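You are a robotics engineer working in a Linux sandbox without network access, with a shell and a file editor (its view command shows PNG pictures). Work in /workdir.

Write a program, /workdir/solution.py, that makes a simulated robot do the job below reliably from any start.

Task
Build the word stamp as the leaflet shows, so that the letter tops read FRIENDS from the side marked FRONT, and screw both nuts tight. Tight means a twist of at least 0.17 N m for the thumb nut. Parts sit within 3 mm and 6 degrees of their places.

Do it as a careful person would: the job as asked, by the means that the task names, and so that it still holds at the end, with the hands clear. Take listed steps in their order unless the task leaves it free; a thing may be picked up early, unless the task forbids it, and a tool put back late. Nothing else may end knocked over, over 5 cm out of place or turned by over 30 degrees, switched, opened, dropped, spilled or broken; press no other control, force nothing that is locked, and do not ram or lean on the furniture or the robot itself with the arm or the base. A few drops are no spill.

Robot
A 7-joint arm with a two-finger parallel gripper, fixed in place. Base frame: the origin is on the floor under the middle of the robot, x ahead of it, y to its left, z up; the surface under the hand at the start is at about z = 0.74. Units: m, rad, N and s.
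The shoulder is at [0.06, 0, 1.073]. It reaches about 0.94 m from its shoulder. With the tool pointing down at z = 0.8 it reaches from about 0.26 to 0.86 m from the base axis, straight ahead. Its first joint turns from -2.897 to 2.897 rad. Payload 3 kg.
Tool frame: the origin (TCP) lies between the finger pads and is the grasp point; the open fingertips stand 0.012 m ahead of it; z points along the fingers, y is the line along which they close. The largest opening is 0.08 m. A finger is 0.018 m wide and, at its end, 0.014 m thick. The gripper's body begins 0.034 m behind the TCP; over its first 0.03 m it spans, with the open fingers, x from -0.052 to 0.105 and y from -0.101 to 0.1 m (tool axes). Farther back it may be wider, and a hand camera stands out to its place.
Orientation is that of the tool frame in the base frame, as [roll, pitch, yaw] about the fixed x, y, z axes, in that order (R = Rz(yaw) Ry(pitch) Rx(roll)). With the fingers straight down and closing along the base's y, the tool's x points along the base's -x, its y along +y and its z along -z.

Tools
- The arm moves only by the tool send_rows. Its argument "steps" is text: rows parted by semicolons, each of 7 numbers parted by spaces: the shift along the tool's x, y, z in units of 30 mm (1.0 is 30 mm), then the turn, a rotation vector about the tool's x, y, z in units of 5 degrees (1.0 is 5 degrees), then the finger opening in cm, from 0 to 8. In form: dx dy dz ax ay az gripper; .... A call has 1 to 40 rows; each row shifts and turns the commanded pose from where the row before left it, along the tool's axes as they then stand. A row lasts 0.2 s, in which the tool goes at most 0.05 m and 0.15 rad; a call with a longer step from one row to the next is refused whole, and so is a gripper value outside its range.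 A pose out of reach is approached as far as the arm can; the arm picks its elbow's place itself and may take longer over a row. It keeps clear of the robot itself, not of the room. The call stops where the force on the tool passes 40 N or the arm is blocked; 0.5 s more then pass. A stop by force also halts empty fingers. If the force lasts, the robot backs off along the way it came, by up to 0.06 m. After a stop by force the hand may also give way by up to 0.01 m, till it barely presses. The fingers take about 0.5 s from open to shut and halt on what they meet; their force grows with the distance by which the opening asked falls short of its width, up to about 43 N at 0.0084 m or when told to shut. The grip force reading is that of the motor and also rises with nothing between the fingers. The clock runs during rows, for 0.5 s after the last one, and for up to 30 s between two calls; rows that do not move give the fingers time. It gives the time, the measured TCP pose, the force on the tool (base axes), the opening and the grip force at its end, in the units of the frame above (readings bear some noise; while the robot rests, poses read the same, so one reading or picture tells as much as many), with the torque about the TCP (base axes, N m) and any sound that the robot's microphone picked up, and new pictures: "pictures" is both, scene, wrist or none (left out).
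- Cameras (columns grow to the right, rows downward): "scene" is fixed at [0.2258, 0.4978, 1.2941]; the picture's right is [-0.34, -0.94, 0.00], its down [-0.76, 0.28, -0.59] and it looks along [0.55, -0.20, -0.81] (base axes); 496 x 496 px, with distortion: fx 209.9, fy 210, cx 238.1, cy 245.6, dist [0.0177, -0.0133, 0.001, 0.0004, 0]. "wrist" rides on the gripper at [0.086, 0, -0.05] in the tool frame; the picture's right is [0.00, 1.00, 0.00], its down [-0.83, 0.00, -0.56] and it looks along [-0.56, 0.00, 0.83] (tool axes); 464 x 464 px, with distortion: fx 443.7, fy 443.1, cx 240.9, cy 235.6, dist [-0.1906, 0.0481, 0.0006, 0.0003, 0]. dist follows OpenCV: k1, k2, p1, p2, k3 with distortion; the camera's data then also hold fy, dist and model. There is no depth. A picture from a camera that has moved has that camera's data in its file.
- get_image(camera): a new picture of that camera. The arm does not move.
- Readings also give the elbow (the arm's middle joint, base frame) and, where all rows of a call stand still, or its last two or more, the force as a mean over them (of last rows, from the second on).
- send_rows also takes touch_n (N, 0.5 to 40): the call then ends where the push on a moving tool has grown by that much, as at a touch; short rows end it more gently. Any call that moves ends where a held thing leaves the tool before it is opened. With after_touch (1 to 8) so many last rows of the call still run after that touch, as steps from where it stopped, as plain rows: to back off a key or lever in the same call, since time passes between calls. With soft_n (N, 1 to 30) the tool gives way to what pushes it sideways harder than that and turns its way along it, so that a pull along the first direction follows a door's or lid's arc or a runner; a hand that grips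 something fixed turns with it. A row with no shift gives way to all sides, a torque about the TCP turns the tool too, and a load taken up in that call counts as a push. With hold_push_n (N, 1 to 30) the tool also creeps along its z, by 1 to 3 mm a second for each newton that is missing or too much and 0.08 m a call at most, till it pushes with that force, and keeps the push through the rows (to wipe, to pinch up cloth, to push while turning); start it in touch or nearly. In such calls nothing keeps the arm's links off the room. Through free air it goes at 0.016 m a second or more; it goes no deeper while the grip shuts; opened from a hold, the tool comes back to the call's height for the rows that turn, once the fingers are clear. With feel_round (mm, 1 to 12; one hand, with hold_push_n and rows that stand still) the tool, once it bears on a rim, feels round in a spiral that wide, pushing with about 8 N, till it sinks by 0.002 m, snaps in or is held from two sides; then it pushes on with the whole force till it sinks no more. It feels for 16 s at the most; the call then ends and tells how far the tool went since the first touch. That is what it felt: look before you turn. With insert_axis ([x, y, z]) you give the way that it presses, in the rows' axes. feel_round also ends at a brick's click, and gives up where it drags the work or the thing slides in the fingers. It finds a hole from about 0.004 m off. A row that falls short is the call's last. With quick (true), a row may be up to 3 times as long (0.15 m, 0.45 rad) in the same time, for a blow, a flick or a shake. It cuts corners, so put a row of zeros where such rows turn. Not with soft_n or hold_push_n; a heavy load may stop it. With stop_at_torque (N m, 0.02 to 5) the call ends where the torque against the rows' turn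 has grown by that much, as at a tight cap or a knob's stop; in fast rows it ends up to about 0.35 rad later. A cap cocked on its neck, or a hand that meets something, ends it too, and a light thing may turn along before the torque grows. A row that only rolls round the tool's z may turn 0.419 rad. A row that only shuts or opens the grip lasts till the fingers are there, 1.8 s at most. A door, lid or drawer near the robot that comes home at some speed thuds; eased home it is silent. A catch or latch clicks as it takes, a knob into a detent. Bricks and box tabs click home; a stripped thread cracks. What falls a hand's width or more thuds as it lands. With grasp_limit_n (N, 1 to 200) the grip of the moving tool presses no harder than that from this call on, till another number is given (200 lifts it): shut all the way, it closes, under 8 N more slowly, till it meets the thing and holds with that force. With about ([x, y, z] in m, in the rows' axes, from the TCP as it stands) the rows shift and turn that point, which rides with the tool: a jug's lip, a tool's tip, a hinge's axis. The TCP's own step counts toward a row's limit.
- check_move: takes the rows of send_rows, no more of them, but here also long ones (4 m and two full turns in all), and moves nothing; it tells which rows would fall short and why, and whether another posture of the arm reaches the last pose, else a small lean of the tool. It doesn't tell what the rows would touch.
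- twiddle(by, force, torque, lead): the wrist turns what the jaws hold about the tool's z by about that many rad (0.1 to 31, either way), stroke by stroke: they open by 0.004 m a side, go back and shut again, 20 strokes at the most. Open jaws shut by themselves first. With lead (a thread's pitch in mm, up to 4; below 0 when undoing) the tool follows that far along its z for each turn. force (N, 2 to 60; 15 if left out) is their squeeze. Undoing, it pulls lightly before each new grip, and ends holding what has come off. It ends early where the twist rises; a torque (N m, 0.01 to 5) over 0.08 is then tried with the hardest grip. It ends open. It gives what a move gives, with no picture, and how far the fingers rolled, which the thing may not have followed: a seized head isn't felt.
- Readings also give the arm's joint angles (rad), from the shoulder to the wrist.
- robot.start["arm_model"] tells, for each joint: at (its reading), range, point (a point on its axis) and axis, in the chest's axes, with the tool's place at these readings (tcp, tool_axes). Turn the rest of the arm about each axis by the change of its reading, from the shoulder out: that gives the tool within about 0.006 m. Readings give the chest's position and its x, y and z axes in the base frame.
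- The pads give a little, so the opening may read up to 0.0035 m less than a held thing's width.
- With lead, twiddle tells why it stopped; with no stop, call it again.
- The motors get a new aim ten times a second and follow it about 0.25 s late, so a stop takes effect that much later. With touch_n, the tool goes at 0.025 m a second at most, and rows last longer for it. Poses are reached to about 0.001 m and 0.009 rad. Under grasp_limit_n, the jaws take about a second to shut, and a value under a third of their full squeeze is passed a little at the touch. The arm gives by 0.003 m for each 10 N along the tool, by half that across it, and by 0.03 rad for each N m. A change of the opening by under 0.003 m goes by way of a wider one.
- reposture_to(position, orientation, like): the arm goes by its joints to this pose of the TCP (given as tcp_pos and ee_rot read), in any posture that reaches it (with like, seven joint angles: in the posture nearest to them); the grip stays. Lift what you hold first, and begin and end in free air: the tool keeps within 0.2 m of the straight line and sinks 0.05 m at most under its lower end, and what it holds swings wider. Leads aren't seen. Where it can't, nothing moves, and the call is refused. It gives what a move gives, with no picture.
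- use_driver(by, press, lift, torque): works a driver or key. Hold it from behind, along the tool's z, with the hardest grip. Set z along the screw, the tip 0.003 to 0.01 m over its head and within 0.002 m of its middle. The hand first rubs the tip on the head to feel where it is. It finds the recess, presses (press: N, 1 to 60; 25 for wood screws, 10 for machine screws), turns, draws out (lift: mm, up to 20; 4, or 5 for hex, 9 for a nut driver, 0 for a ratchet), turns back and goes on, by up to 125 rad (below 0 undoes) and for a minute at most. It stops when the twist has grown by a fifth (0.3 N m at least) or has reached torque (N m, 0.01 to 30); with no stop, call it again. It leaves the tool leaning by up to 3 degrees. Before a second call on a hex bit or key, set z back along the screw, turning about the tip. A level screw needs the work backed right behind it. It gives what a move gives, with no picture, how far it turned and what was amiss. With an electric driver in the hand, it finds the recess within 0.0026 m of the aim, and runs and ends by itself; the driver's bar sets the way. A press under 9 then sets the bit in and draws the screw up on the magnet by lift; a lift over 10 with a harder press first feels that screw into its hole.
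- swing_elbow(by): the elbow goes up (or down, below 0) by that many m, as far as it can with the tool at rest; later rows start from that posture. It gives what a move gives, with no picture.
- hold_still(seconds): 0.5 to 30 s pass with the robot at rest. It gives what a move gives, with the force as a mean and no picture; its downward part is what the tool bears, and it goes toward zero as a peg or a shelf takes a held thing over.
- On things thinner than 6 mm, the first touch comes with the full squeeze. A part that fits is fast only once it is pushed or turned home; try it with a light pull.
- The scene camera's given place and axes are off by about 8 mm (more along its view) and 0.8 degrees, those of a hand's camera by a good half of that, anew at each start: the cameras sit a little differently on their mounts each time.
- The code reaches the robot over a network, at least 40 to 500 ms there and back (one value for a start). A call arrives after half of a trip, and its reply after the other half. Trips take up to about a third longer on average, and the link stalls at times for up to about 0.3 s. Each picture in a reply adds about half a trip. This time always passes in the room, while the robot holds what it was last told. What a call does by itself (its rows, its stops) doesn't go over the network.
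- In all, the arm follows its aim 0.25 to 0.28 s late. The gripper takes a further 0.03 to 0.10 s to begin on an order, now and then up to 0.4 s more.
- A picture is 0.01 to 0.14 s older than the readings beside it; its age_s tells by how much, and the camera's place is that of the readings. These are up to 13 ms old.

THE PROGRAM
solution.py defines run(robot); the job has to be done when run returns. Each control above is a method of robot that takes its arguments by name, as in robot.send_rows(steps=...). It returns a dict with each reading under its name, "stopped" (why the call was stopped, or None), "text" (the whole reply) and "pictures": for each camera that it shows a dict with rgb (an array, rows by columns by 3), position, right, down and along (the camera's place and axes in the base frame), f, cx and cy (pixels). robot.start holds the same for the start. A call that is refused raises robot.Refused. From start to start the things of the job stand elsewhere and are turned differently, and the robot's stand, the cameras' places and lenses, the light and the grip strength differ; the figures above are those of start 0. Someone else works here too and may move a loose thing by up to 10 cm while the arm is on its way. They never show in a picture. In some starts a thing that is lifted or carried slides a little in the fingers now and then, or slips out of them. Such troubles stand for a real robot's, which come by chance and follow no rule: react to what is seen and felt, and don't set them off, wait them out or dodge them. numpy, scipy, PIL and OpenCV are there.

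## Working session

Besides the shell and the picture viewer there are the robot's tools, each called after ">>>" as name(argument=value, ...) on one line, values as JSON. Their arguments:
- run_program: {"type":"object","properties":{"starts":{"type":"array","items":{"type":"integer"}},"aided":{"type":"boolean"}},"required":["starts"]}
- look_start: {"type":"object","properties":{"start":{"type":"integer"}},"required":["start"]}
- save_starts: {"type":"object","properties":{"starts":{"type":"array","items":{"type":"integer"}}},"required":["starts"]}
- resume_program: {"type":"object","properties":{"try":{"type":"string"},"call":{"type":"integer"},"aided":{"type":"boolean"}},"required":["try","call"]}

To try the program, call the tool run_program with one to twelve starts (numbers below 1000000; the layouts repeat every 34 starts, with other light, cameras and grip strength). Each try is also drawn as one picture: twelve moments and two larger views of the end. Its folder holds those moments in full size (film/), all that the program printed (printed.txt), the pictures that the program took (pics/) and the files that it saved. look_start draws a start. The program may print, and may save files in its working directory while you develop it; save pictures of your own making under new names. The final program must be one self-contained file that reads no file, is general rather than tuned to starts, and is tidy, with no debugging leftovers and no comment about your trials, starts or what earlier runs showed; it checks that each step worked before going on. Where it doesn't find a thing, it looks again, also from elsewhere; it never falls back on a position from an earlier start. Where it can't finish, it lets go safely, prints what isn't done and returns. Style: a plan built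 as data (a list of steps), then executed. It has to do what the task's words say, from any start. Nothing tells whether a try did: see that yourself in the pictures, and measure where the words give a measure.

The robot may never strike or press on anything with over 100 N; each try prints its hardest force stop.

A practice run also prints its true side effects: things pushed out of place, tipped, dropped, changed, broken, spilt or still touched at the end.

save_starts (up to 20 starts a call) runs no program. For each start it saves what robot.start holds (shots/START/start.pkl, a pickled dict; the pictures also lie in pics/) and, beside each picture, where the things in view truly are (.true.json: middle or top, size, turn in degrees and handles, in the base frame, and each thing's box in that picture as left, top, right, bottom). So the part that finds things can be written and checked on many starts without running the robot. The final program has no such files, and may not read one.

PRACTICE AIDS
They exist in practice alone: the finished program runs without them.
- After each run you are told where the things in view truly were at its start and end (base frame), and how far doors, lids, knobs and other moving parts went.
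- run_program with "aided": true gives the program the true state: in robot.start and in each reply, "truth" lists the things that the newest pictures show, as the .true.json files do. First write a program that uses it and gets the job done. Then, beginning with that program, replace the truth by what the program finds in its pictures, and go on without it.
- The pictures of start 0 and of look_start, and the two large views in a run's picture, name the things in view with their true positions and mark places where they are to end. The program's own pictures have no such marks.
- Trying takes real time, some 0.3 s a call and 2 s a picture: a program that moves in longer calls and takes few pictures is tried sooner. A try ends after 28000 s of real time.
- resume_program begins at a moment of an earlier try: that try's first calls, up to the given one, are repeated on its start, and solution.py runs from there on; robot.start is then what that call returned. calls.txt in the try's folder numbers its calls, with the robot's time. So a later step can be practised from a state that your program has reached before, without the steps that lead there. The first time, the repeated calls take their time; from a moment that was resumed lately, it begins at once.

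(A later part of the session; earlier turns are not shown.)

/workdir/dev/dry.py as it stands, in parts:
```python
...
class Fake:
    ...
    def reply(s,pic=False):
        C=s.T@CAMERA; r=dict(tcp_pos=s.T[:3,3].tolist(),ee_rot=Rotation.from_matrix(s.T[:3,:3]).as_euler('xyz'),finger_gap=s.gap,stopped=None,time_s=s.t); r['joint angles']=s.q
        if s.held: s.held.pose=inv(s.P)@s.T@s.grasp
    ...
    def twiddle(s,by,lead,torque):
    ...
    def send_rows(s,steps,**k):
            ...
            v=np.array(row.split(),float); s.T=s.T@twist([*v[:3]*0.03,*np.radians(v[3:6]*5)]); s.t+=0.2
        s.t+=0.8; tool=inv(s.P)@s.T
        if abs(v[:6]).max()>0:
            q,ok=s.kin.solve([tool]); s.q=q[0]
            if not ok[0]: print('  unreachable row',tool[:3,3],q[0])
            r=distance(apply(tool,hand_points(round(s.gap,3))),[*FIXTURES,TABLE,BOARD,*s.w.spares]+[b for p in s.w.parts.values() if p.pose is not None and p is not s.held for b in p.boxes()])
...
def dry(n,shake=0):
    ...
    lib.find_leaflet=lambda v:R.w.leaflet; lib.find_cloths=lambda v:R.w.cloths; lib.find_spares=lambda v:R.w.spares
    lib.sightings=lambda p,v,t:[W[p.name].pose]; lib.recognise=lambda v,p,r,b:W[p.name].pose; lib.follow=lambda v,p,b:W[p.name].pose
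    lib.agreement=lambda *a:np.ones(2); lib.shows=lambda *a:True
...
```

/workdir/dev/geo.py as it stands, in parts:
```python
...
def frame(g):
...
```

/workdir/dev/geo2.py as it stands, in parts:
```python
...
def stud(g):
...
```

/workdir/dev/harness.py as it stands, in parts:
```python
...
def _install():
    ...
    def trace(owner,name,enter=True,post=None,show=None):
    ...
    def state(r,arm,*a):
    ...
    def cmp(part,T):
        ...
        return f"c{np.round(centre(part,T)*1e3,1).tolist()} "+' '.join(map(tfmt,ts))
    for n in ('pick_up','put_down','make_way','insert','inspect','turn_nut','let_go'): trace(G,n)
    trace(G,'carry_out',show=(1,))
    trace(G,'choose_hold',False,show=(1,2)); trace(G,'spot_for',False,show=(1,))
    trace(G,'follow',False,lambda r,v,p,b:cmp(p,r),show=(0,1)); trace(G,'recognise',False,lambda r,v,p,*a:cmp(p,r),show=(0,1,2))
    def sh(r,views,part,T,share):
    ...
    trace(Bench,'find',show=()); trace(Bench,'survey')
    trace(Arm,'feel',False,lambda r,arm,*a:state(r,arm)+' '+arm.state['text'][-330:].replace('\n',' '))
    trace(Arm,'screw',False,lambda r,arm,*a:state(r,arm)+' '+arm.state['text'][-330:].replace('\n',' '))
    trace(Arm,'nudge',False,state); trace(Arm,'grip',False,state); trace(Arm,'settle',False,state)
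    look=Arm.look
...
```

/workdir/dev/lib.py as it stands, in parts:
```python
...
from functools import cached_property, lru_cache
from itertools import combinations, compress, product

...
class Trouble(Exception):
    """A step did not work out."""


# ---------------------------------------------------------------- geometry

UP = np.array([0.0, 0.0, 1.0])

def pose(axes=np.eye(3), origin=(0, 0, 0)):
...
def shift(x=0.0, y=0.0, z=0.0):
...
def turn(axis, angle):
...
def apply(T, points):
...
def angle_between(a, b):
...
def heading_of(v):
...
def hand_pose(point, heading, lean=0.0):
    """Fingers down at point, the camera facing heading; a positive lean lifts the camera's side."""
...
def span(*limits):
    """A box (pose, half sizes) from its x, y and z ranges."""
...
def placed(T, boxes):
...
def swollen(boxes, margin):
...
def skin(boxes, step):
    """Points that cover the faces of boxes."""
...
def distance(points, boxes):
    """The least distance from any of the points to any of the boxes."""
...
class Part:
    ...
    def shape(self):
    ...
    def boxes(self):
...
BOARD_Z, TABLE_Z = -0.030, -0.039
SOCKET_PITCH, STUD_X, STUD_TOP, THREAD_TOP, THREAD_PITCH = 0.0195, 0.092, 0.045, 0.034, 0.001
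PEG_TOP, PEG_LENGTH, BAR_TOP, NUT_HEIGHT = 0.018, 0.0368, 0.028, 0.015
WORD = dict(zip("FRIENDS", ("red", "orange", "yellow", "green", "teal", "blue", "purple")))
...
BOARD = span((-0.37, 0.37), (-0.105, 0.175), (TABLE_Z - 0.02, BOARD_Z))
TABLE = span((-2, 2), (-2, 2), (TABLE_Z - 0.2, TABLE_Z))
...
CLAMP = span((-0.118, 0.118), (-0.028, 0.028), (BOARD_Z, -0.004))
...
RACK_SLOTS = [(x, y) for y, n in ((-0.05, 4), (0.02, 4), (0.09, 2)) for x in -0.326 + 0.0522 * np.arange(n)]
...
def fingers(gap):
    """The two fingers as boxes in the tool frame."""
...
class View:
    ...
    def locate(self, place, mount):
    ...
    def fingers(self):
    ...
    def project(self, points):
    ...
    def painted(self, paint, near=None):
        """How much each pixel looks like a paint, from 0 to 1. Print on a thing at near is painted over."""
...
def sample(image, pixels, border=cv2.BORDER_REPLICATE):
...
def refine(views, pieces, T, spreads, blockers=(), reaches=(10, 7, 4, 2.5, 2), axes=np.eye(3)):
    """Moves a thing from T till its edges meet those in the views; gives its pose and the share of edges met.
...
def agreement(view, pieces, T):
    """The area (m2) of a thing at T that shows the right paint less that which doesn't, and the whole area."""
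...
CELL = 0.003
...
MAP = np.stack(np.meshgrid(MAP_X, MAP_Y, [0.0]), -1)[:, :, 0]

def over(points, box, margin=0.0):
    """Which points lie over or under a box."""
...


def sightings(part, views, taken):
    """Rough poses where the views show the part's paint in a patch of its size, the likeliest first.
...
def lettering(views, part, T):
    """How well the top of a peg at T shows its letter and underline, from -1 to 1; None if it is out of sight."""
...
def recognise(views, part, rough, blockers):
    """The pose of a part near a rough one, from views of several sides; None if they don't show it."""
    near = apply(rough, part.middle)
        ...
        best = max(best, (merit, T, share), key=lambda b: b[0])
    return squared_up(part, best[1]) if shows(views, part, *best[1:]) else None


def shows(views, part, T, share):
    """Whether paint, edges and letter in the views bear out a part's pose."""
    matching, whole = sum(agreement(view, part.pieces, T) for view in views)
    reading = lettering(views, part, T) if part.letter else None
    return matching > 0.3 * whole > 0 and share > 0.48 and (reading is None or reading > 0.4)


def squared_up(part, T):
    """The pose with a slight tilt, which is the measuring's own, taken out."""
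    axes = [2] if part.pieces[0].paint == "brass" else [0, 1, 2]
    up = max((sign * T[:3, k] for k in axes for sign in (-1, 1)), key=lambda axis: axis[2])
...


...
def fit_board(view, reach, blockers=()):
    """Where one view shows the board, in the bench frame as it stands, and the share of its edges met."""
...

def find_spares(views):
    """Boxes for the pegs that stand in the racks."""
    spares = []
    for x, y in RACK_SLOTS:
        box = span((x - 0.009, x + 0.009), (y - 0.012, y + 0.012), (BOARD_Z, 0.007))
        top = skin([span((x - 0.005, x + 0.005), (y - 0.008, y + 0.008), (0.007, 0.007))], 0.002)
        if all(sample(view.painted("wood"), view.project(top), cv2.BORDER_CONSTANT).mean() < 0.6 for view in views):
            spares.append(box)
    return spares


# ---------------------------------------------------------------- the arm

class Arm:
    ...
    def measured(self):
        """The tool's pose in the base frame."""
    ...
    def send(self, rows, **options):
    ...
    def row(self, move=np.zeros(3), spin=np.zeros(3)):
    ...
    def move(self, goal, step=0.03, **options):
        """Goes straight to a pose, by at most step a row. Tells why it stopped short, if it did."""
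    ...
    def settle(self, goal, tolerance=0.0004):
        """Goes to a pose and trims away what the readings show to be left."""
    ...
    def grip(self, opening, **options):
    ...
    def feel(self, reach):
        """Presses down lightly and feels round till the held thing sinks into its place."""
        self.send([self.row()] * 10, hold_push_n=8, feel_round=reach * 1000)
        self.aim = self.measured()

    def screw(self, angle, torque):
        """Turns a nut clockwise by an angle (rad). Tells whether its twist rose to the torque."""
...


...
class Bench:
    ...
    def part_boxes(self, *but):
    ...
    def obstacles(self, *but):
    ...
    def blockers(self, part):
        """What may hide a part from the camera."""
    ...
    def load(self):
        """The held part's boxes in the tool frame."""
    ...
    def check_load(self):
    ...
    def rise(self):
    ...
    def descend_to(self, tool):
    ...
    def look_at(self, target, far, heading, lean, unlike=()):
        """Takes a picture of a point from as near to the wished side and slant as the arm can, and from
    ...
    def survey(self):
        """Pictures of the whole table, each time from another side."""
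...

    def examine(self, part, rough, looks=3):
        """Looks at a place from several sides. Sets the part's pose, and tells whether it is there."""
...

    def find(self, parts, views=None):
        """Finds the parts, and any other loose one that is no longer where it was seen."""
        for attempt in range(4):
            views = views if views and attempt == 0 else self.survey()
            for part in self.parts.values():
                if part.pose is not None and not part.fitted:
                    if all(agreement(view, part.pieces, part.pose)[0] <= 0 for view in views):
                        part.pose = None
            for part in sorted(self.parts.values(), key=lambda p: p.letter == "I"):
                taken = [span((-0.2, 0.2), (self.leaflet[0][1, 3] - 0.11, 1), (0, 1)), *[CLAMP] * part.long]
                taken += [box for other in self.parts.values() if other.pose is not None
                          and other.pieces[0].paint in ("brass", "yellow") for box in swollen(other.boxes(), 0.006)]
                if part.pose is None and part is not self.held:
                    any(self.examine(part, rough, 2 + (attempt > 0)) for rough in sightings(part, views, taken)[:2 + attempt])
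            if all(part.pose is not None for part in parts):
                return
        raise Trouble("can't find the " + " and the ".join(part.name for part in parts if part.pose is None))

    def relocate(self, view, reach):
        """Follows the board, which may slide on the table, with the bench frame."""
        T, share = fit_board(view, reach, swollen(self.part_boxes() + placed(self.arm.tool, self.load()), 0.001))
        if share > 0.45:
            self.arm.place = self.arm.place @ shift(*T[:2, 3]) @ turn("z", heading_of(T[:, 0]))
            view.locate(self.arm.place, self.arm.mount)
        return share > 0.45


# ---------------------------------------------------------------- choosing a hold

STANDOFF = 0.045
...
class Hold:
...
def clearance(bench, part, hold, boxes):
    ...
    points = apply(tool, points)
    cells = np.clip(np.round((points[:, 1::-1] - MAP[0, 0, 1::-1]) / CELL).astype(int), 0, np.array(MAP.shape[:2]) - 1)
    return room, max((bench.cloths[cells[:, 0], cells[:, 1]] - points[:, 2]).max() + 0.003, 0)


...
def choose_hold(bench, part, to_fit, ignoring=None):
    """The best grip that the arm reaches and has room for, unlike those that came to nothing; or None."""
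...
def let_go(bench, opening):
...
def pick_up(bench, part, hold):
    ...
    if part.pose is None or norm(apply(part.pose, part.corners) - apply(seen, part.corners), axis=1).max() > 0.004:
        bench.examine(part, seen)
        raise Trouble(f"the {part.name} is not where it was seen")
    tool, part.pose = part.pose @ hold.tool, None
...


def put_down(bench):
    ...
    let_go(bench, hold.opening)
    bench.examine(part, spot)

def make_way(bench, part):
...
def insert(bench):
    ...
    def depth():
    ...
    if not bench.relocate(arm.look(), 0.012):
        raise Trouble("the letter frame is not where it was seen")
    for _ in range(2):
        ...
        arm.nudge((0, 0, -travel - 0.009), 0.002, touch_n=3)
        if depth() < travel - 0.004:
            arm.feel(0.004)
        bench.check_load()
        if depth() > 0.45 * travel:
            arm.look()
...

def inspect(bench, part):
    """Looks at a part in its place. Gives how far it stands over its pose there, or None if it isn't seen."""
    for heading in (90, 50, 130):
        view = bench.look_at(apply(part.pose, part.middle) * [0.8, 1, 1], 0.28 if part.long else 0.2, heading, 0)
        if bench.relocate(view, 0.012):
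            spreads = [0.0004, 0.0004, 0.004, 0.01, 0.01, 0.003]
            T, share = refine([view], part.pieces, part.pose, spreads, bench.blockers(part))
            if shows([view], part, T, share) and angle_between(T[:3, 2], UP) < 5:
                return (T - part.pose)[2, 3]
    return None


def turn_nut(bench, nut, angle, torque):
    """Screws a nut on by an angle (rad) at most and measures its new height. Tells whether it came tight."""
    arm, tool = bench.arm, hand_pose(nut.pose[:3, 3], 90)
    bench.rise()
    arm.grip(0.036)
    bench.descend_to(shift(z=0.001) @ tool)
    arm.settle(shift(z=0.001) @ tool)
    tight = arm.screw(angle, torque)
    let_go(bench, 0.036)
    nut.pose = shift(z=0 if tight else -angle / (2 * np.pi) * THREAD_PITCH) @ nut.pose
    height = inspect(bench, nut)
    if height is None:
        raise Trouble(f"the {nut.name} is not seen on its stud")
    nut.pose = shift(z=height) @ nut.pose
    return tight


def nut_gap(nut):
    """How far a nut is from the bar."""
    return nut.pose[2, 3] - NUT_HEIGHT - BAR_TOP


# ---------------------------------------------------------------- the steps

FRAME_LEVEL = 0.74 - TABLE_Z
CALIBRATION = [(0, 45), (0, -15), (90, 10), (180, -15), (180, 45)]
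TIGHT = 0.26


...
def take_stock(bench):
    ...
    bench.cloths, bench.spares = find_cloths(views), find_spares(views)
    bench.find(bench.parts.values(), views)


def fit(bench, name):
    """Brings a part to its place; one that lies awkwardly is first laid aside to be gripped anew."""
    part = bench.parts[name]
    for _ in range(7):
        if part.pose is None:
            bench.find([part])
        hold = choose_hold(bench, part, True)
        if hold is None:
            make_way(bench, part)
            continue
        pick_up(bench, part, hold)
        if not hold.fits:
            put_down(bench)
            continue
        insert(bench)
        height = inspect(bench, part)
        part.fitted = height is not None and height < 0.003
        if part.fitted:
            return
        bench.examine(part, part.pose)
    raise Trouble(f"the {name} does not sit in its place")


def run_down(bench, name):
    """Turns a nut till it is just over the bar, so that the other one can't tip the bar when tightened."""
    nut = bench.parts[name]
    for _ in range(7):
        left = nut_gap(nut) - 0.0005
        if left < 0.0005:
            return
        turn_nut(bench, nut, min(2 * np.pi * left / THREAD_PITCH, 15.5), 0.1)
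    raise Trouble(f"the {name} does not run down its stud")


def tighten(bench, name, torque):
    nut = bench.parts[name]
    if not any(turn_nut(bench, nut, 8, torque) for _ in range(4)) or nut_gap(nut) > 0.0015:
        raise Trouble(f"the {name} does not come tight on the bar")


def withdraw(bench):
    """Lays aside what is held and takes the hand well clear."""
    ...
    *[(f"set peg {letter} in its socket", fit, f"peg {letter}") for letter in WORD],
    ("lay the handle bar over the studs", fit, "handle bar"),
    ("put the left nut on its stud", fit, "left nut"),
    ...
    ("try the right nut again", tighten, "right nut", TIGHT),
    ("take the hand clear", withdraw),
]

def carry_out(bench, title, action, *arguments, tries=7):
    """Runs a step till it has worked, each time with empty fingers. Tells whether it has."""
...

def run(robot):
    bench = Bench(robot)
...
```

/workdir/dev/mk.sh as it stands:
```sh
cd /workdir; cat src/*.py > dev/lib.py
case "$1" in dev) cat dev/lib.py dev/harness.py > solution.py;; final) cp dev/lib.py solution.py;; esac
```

View /workdir/dev/a.png

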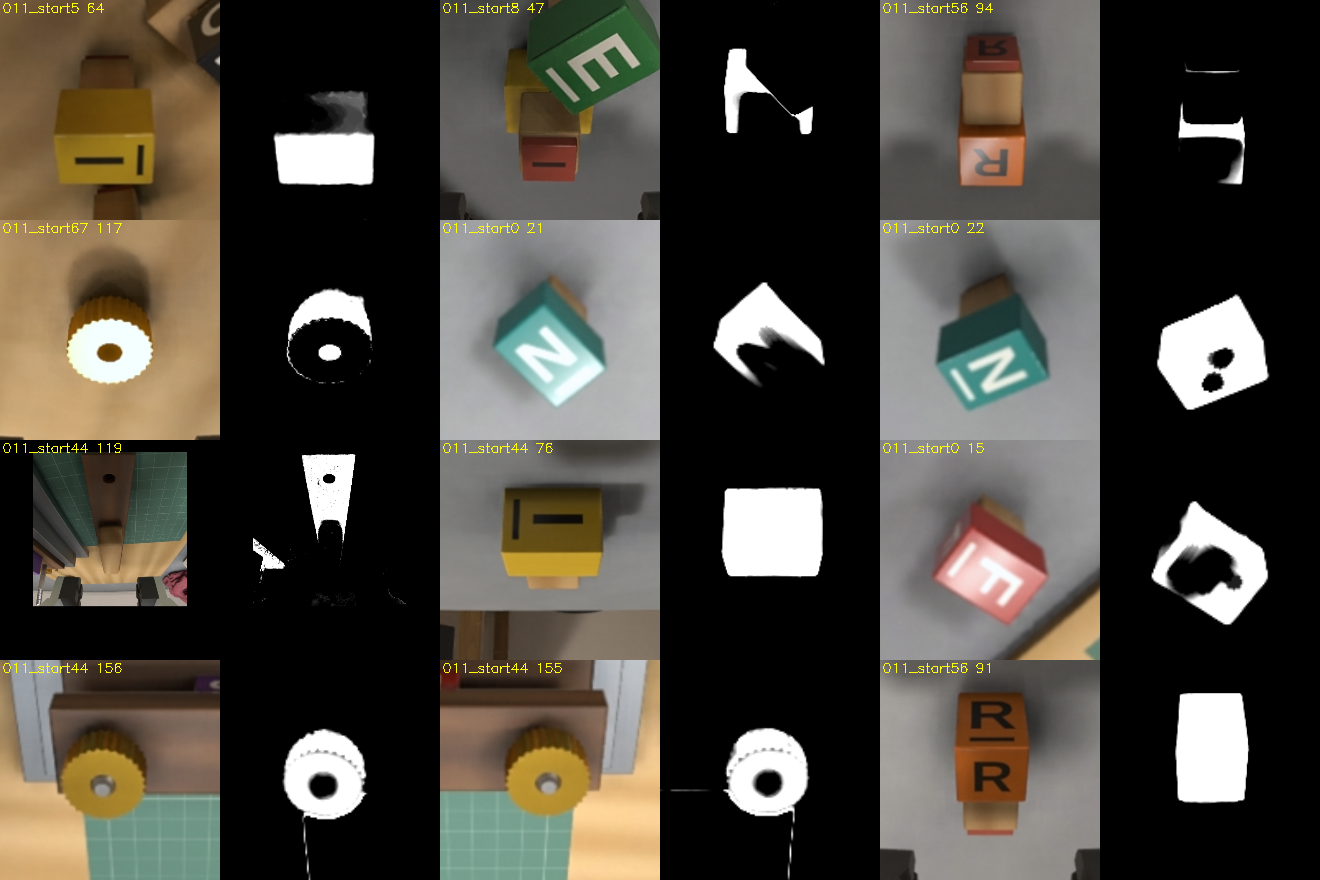

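```bash
cd /workdir; cat > dev/ins.py <<'E'
import re,sys,glob,numpy as np
for f in sorted(glob.glob(f'/workdir/runs/{sys.argv[1]}/log.txt')):
    print(f.split('/')[-2]); cur=None
    for l in open(f):
        if '> pick_up' in l: name=re.search(r'pick_up\s+(.*?) Hold',l)[1]; errs=[]; cur=[]; t0=l.split()[0]; ins=False
        if cur is None: continue
        m=re.search(r'look v(\d+) held c\[(.*?)\] T<(\S+) (\S+) (\S+) y(\S+) t(\d+)> \[.* h(\S+) t(\S+)\]',l)
        if m:
            c=np.array(eval(m[2])); t=np.array([float(m[k]) for k in (3,4,5)]); e=t-c; dy=(float(m[6])-float(m[8])+90)%180-90
            cur.append(f"v{m[1]}({e[0]:.1f},{e[1]:.1f},{e[2]:.1f}"+(f" y{dy:.0f}" if abs(dy)>1.5 and 'nut' not in name else '')+(f" t{m[7]}" if abs(int(m[7])-float(m[9]))>1.5 else '')+")")
        if '> insert' in l: ins=True
        m=re.search(r'< (nudge|feel) .*at\[(\S+) (\S+) (\S+)',l)
        if m and ins: cur.append(f"{m[1][0]}{m[4]}")
        if ins and ('> inspect' in l or '! insert' in l):
            s=' '.join(cur)
            if len(sys.argv)>2 or ' f' in s or ' t' in s or ' y' in s or '!' in l: print(' ',t0,name,s,'!' if '!' in l else '')
            cur=None
E
python3 dev/ins.py '011_*'
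```

```text
011_start0
  395.2 peg I v67(1.4,0.9,1.5) v68(1.1,1.3,0.8) v69(0.6,0.3,0.8) n22.0 f12.9 v70(0.7,0.5,0.5) 
  611.8 peg D v90(0.8,0.8,1.2) v91(0.4,0.4,0.9) v92(1.5,0.8,0.8) n29.3 f13.4 v93(0.8,0.4,0.9) 
  668.8 peg S v96(0.6,1.0,1.1) v97(1.1,0.6,2.0) v98(1.0,0.7,1.3) n28.4 f15.0 v99(1.3,0.7,0.2) 
  769.5 left nut v108(1.3,0.8,0.3) v109(0.4,1.1,0.0) v110(0.4,0.7,0.0) n60.8 f49.8 v111(0.2,0.9,-0.5) 
  1008.6 right nut v117(0.8,1.0,-0.3) v118(0.7,0.7,-0.3) v119(1.2,1.1,0.0) n60.7 f49.5 v120(-0.2,0.7,-0.6) 
011_start44
  629.5 peg I v85(-0.6,0.0,1.4) v86(-0.6,-0.1,1.5) v87(-1.0,0.0,1.8) n20.4 f13.9 v88(-1.0,-0.6,1.9) 
  712.6 peg E v91(-1.5,0.0,1.4) v92(-1.5,-0.4,0.6) v93(-1.3,0.8,0.7) n28.3 f13.2 v94(-0.8,-0.1,1.4) 
  1107.7 handle bar v127(-1.0,0.7,0.9) v128(0.1,-0.1,1.4) v129(0.2,-0.3,0.9) n68.2 f43.0 v130(0.0,0.8,0.9) 
  1166.6 left nut v133(-1.2,0.2,0.6) v134(-1.4,0.0,-0.1) v135(-0.9,0.2,0.0) n63.6 f52.5 v136(-1.0,0.0,-0.2) 
  1510.1 right nut v148(-0.7,-0.2,0.9) v149(-1.4,0.2,0.7) v150(-1.6,0.3,0.5) n62.6 f51.7 v151(-0.9,-0.1,0.6) 
011_start5
  742.6 peg N v97(-0.3,0.3,1.5) v98(-0.8,0.2,1.1) v99(-1.3,0.2,0.7) n23.3 f13.1 v100(-0.2,0.2,0.6) 
  824.9 peg D v103(-1.2,0.0,2.0) v104(-0.7,0.6,1.7) v105(-0.9,0.1,2.2) n28.7 f18.7 v106(-0.4,0.3,1.9) 
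  881.4 peg S v109(-1.5,0.7,1.2) v110(-1.3,0.1,1.1) v111(-1.6,0.6,1.0) n32.5 f13.5 v112(-1.9,-0.1,1.2) 
  1075.3 left nut v125(-1.2,0.6,1.2) v126(-1.7,0.5,0.8) v127(-1.6,1.0,1.1) n59.7 f48.6 v128(-0.9,0.7,0.3) 
  1322.6 right nut v134(-0.7,0.0,0.9) v135(-0.8,1.1,0.3) v136(-1.1,1.4,1.1) n60.2 f49.1 v137(-0.9,1.2,0.0) 
011_start56
  1282.0 peg D v139(0.3,0.0,1.5) v140(1.5,0.4,1.2) v141(1.5,-0.3,1.0) n24.6 f14.0 v142(1.0,0.2,1.2) 
  1470.2 left nut v157(0.3,0.4,0.1) v158(1.6,0.3,0.2) v159(0.8,0.5,-0.5) n59.8 f48.5 v160(0.6,0.2,0.0) 
  1736.1 right nut v166(0.4,-0.1,0.3) v167(1.2,-0.2,-0.2) v168(1.4,-0.2,-0.2) n60.7 f49.6 v169(1.0,-0.7,-0.3) 
011_start67
  788.9 peg S v98(0.3,0.8,0.5) v99(0.8,0.2,0.4) v100(1.1,0.8,0.4) n33.0 f14.2 v101(1.2,0.0,0.5) 
  849.1 handle bar v104(1.6,0.7,1.3) v105(1.6,0.0,1.3) v106(1.6,-0.1,1.8) n68.3 f42.1 v107(1.2,0.6,0.6) 
  919.2 left nut v110(0.7,0.6,0.8) v111(1.4,0.9,0.0) v112(0.8,1.0,0.7) n60.2 f49.2 v113(0.7,1.5,-0.1) 
  1177.4 right nut v121(1.4,-0.2,0.9) v122(0.9,1.1,0.5) v123(1.2,1.1,0.0) n59.9 f48.4 v124(0.6,1.2,0.6) 
011_start8
  877.7 left nut v103(-0.4,0.0,0.0) v104(-1.0,0.8,-0.7) v105(-1.1,0.4,-0.1) n61.3 f50.6 v106(-1.3,-0.1,-0.9) 
  1121.1 right nut v112(-1.3,-0.4,0.2) v113(-0.4,-0.2,0.1) v114(-0.8,0.5,0.0) n59.7 f48.4 v115(-1.0,-0.5,0.6 t7) 
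```

```bash
cd /workdir; cat > dev/ed.py <<'E'
def sub(f,a,b):
    f='/workdir/'+f; s=open(f).read(); assert s.count(a)==1,(f,s.count(a),a); open(f,'w').write(s.replace(a,b))
def between(f,a,b,new):
    f='/workdir/'+f; s=open(f).read(); assert s.count(a)==1,(f,a); i=s.index(a); j=s.index(b,i+1) if b else len(s); open(f,'w').write(s[:i]+new+s[j:])
E
cd dev; python3 - <<'E'
from ed import *
f='src/d_find.py'
sub(f,'''    """The pose of a part near a rough one, from views of several sides; None if they don't show it."""''',
'''    """The pose of a part near a rough one, from views of several sides, and the share of its edges met;
    None if they don't show it."""''')
sub(f,'return squared_up(part, best[1]) if shows(views, part, *best[1:]) else None','return (squared_up(part, best[1]), best[2]) if shows(views, part, *best[1:]) else None')
between(f,'def shows(','def squared_up','''def shows(views, part, T, share):
    """Whether the views bear out a part's pose: its edges, its paint, which gloss may wash out, and its letter."""
    matching, whole = sum(agreement(view, part.pieces, T) for view in views)
    reading = lettering(views, part, T) if part.letter and T[2, 2] > 0.9 else None
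    if reading is not None and reading < max(0.35, lettering(views, part, T @ turn("z", 180))):
        return False
    return share > 0.48 and matching > max(1.3 - 2 * share, -0.2) * whole


''')
between(f,'def find_spares',None,'''def find_spares(views):
    """Boxes for the other letters' pegs, which stand in the racks."""
    spares = []
    for x, y in RACK_SLOTS:
        top = skin([span((x - 0.005, x + 0.005), (y - 0.008, y + 0.008), (0.007, 0.007))], 0.002)
        if all(sample(view.painted(paint, top[0]), view.project(top), cv2.BORDER_CONSTANT).mean() < 0.6
               for view in views for paint in ("wood", *WORD.values())):
            spares.append(span((x - 0.009, x + 0.009), (y - 0.012, y + 0.012), (BOARD_Z, 0.007)))
    return spares


''')
sub(f,'''def over(points''','''def on_map(image, points):
    """What a map of the table holds at points."""
    cells = np.clip(np.round((points[:, 1::-1] - MAP[0, 0, 1::-1]) / CELL).astype(int), 0, np.array(MAP.shape[:2]) - 1)
    return image[cells[:, 0], cells[:, 1]]


def over(points''')
sub('src/g_hold.py','''    cells = np.clip(np.round((points[:, 1::-1] - MAP[0, 0, 1::-1]) / CELL).astype(int), 0, np.array(MAP.shape[:2]) - 1)
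    return room, max((bench.cloths[cells[:, 0], cells[:, 1]] - points[:, 2]).max() + 0.003, 0)''','''    return room, max((on_map(bench.cloths, points) - points[:, 2]).max() + 0.003, 0)''')
f='src/f_bench.py'
between(f,'    def examine','    def find(','''    def could_lie(self, part, T):
        """Whether a part at T rests on something and isn't inside another thing."""
        points, ground = skin(placed(T, part.shape), 0.005), [TABLE, BOARD, *self.obstacles(part)]
        rests = distance(points, ground) < 0.004 or on_map(self.cloths, points).max() > TABLE_Z
        return rests and distance(apply(T, [part.middle]), self.part_boxes(part) + self.spares) > 0.002

    def examine(self, part, rough, looks=2):
        """Looks at a place from several sides. Sets the part's pose, and tells whether it is there."""
        target, views, part.pose, best = apply(rough, part.middle), [], None, 0
        for side in (-45, 45, 135, -135):
            views.append(self.look_at(target, 0.3 if part.long else 0.2, 90 + side + 20 * (self.surveys % 3 - 1), 10, views))
            for earlier in [[view] for view in views[:-1]] + [views[:-1]] * (len(views) > 2):
                T, share = recognise(earlier + views[-1:], part, rough, self.blockers(part)) or (None, 0)
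                if share > best and self.could_lie(part, T):
                    part.pose, best = T, share
            if best > 0.7 or len(views) >= looks + (best > 0):
                break
        return best > 0

''')
between(f,'    def find(',None,'''    def find(self, parts, views=None):
        """Finds the parts, and any other loose one that is no longer where it was seen."""
        for attempt in range(4):
            views = views if views and attempt == 0 else self.survey()
            for part in self.parts.values():
                if part.pose is not None and not part.fitted:
                    if all(agreement(view, part.pieces, part.pose)[0] <= 0 for view in views):
                        part.pose = None
            for part in sorted(self.parts.values(), key=lambda p: p.letter == "I"):
                taken = [span((-0.2, 0.2), (self.leaflet[0][1, 3] - 0.11, 1), (0, 1)), *[CLAMP] * part.long]
                taken += [box for other in self.parts.values() if other.pose is not None
                          and other.pieces[0].paint in ("brass", "yellow") for box in swollen(other.boxes(), 0.006)]
                if part.pose is None and part is not self.held:
                    places = sightings(part, views, taken)[:2 + attempt] + [part.seat] * (attempt > 0)
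                    any(self.examine(part, rough, 2 + (attempt > 0)) for rough in places)
            if all(part.pose is not None for part in parts):
                return
        raise Trouble("can't find the " + " and the ".join(part.name for part in parts if part.pose is None))

    def relocate(self, view, reach):
        """Follows the board, which may slide on the table, with the bench frame. Tells whether it is seen."""
        T, share = fit_board(view, reach, swollen(self.part_boxes() + placed(self.arm.tool, self.load()), 0.001))
        if share > 0.45:
            self.arm.place = self.arm.place @ shift(*T[:2, 3]) @ turn("z", heading_of(T[:, 0]))
            view.locate(self.arm.place, self.arm.mount)
        return share > 0.45


''')
f='src/e_arm.py'
sub(f,'hold_push_n=8','hold_push_n=6')
between(f,'    def screw',None,'''    def twiddle(self, turns):
        """Runs a nut down its thread with a light grip."""
        self.state = self.robot.twiddle(by=2 * np.pi * turns, lead=THREAD_PITCH * 1000, torque=0.08)
        self.aim, self.opening = self.measured(), min(self.gap, 0.08)

    def wrench(self, angle, torque):
        """Turns what is gripped clockwise by an angle, or till it resists with the torque. Tells whether it did."""
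        return bool(self.move(inv(self.place) @ self.aim @ turn("z", angle), stop_at_torque=torque))

    def twist_felt(self):
        """The torque (N m) that the hand bears about the vertical, as a mean of readings."""
        readings = []
        for _ in range(10):
            self.send([self.row()])
            readings.append(self.state["moment"][2])
        return np.mean(readings)


''')
f='src/h_steps.py'
sub(f,'''        bench.examine(part, seen)
        raise Trouble(f"the {part.name} is not''','''        bench.examine(part, seen)
        raise Trouble(f"the {part.name} is not''')
sub(f,'''    bench.examine(part, spot)''','''    bench.examine(part, spot, 3)''')
sub(f,'''        raise Trouble("the letter frame is not where it was seen")''','''        raise BoardMoved("the letter frame is not where it was seen")''')
sub(f,'''        if depth() < travel - 0.004:
            arm.feel(0.004)
        bench.check_load()
        if depth() > 0.45 * travel:''','''        if depth() < 0.5 * travel:
            arm.feel(0.004)
        bench.check_load()
        if depth() > 0.45 * travel:''')
between(f,'def inspect(','# ---------------------------------------------------------------- the steps','''def inspect(bench, part):
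    """Looks at a part in its place. Gives how far it stands over its pose there, or None if it isn't seen."""
    board_seen = False
    for heading in (90, 50, 130):
        view = bench.look_at(apply(part.pose, part.middle) * [0.8, 1, 1], 0.28 if part.long else 0.2, heading, 0)
        if bench.relocate(view, 0.012):
            board_seen, spreads = True, [0.0004, 0.0004, 0.004, 0.01, 0.01, 0.003]
            T, share = refine([view], part.pieces, part.pose, spreads, bench.blockers(part))
            if shows([view], part, T, share) and angle_between(T[:3, 2], UP) < 5:
                return (T - part.pose)[2, 3]
    if not board_seen:
        raise BoardMoved("the letter frame is not where it was seen")
    return None


def check_seat(bench, part):
    """Notes whether a part sits in its place, and if not, how it lies."""
    height = inspect(bench, part)
    part.fitted = height is not None and height < 0.003
    if not part.fitted:
        bench.examine(part, part.pose, 3)


def reach_nut(bench, nut, heading):
    """Brings the open fingers round a nut on its stud. Gives the tool's pose there."""
    tool = hand_pose(nut.pose[:3, 3] + 0.001 * UP, heading)
    bench.rise()
    bench.arm.grip(0.036)
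    bench.descend_to(tool)
    bench.arm.settle(tool)
    return tool


def leave_nut(bench, nut, turns):
    """Lets go of a nut that was given some turns, and measures its new height."""
    let_go(bench, 0.036)
    nut.pose = shift(z=-min(turns * THREAD_PITCH, nut_gap(nut))) @ nut.pose
    height = inspect(bench, nut)
    if height is None:
        raise Trouble(f"the {nut.name} is not seen on its stud")
    nut.pose = shift(z=height) @ nut.pose


def nut_gap(nut):
    """How far a nut is from the bar."""
    return nut.pose[2, 3] - NUT_HEIGHT - BAR_TOP


''')
sub(f,'TIGHT = 0.26','SNUG, TIGHT = 0.1, 0.25')
sub(f,'''    bench.find(bench.parts.values(), views)''','''    loose = [part for part in bench.parts.values() if not part.fitted and part is not bench.held]
    for part in loose:
        part.pose = None
    bench.find(loose, views)''')
between(f,'def fit(bench','def withdraw','''def fit(bench, name):
    """Brings a part to its place; one that lies awkwardly is first laid aside to be gripped anew."""
    part = bench.parts[name]
    for _ in range(7):
        if part.pose is None:
            bench.find([part])
        hold = choose_hold(bench, part, True)
        if hold is None:
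            make_way(bench, part)
            continue
        pick_up(bench, part, hold)
        if not hold.fits:
            put_down(bench)
            continue
        insert(bench)
        check_seat(bench, part)
        if part.fitted:
            return
    raise Trouble(f"the {name} does not sit in its place")


def proofread(bench):
    """Checks every letter before the bar covers them, and sets anew any that is amiss."""
    for peg in (bench.parts[f"peg {letter}"] for letter in WORD):
        if peg.fitted:
            check_seat(bench, peg)
        if not peg.fitted:
            fit(bench, peg.name)


def run_down(bench, *names):
    """Turns the nuts in turn till both are just over the bar, which one nut alone would tip."""
    for _ in range(12):
        nut = max((bench.parts[name] for name in names), key=nut_gap)
        turns = min(nut_gap(nut) / THREAD_PITCH - 1, 2.45)
        if turns < 0.6:
            return
        reach_nut(bench, nut, 90)
        bench.arm.twiddle(turns)
        leave_nut(bench, nut, turns)
    raise Trouble("the nuts do not run down their studs")


def tighten(bench, name, torque):
    """Turns a nut by quarter turns till it resists with the torque."""
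    arm, nut = bench.arm, bench.parts[name]
    tool = reach_nut(bench, nut, 135)
    for stroke in range(10):
        arm.grip(0)
        tight = arm.gap > nut.sites[0].width - 0.0035 and arm.wrench(90, torque)
        if tight:
            arm.twist_felt()
            break
        arm.grip(0.03)
        arm.settle(tool)
    leave_nut(bench, nut, stroke / 4)
    if not tight or nut_gap(nut) > 0.0025:
        raise Trouble(f"the {name} does not come tight on the bar")


''')
between(f,'    ("lay the handle bar over','    ("take the hand clear"','''    ("read the word", proofread),
    ("lay the handle bar over the studs", fit, "handle bar"),
    ("put the left nut on its stud", fit, "left nut"),
    ("put the right nut on its stud", fit, "right nut"),
    ("run the nuts down", run_down, "left nut", "right nut"),
    ("draw the left nut snug", tighten, "left nut", SNUG),
    ("tighten the right nut", tighten, "right nut", TIGHT),
    ("tighten the left nut", tighten, "left nut", TIGHT),
    ("try the right nut again", tighten, "right nut", TIGHT),
''')
between(f,'def carry_out','def run(','''def carry_out(bench, title, action, *arguments, tries=8):
    """Runs a step till it has worked, each time from empty fingers. Tells whether it has."""
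    lost = False
    for _ in range(tries):
        try:
            if lost:
                find_frame(bench)
                take_stock(bench)
                lost = False
            if bench.held is not None:
                put_down(bench)
            action(bench, *arguments)
            return True
        except (Trouble, bench.robot.Refused) as trouble:
            lost = lost or isinstance(trouble, BoardMoved)
            print(f"{title}: {trouble}")
    return False


''')
sub('src/a_base.py','''    """A step did not work out."""
''','''    """A step did not work out."""


class BoardMoved(Trouble):
    """The board has to be found anew."""
''')
sub('src/a_base.py','combinations, ','')
f='dev/harness.py'
sub(f,"'inspect','turn_nut','let_go'","'inspect','leave_nut','let_go'")
sub(f,"lambda r,v,p,*a:cmp(p,r),show=(0,1,2)","lambda r,v,p,*a:cmp(p,r and r[0]),show=(0,1,2)")
between(f,"    trace(Arm,'screw'","    trace(Arm,'nudge'","""    trace(Arm,'twiddle',False,lambda r,arm,*a:state(r,arm)+f" {arm.state['stopped']} "+arm.state['text'][-40:].replace('\\n',' '))
    trace(Arm,'wrench',False,lambda r,arm,*a:state(r,arm)+f" M{arm.state['moment'][2]} ff{arm.state['finger_force']}"); trace(Arm,'twist_felt',False,lambda r,arm:[arm.robot.hold_still(seconds=2)['moment'][2] for _ in range(3)])
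""")
sub(f,"+' '+arm.state['text'][-330:].replace('\\n',' '))\n    trace(Arm,'twiddle'",")\n    trace(Arm,'twiddle'")
f='dev/dry.py'
sub(f,"lib.recognise=lambda v,p,r,b:W[p.name].pose","lib.recognise=lambda v,p,r,b:(W[p.name].pose,0.9)")
sub(f,"        s.t+=0.8; tool=inv(s.P)@s.T\n","""        s.t+=0.8; tool=inv(s.P)@s.T
        if 'stop_at_torque' in k: return dict(s.reply(),stopped='torque')
        if v[6]==0 and s.held is None and B.parts['right nut'].fitted: s.gap=0.021; return s.reply()
""")
sub(f,"stopped=None,time_s=s.t)","stopped=None,time_s=s.t,moment=[0,0,0.25])")
E
sh mk.sh dev; OMP_NUM_THREADS=1 python3 dry.py 0 3:1; python3 - <<'E'
import lib,data
from lib import *
S=[[v for n,v in data.load(s,lib)['views'] if n=='survey'] for s in data.STARTS]+[[data.views(f'011_start{s}',lib)[n] for n in range(9,15)] for s in (0,5,8,44,56,67)]
print([len(find_spares(v)) for v in S])
E
```

```text
0 0 FRIIENDDShlr sim 1103s cpu 48s
3 1 FFRIEEENNNDSShlrr sim 1391s cpu 64s
[3, 3, 3, 3, 3, 3, 3, 3, 3, 3, 3, 3, 3, 3]
```

```bash
cd /workdir; ls; ls runs | tail -20; wc -l src/*.py; cat dev/mk.sh
```

```text
dev
pics
runs
shots
solution.py
src
start0
008_start49
008_start51
008_start52
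008_start56
008_start8
009_start0
009_start21
009_start24
009_start29
009_start33
010_start0
010_start5
010_start8
011_start0
011_start44
011_start5
011_start56
011_start67
011_start8
012_start44
  131 src/a_base.py
  184 src/b_kit.py
  230 src/c_view.py
  246 src/d_find.py
  148 src/e_arm.py
  174 src/f_bench.py
  128 src/g_hold.py
  293 src/h_steps.py
 1534 total
cd /workdir; cat src/*.py > dev/lib.py
case "$1" in dev) cat dev/lib.py dev/harness.py > solution.py;; final) cp dev/lib.py solution.py;; esac
```

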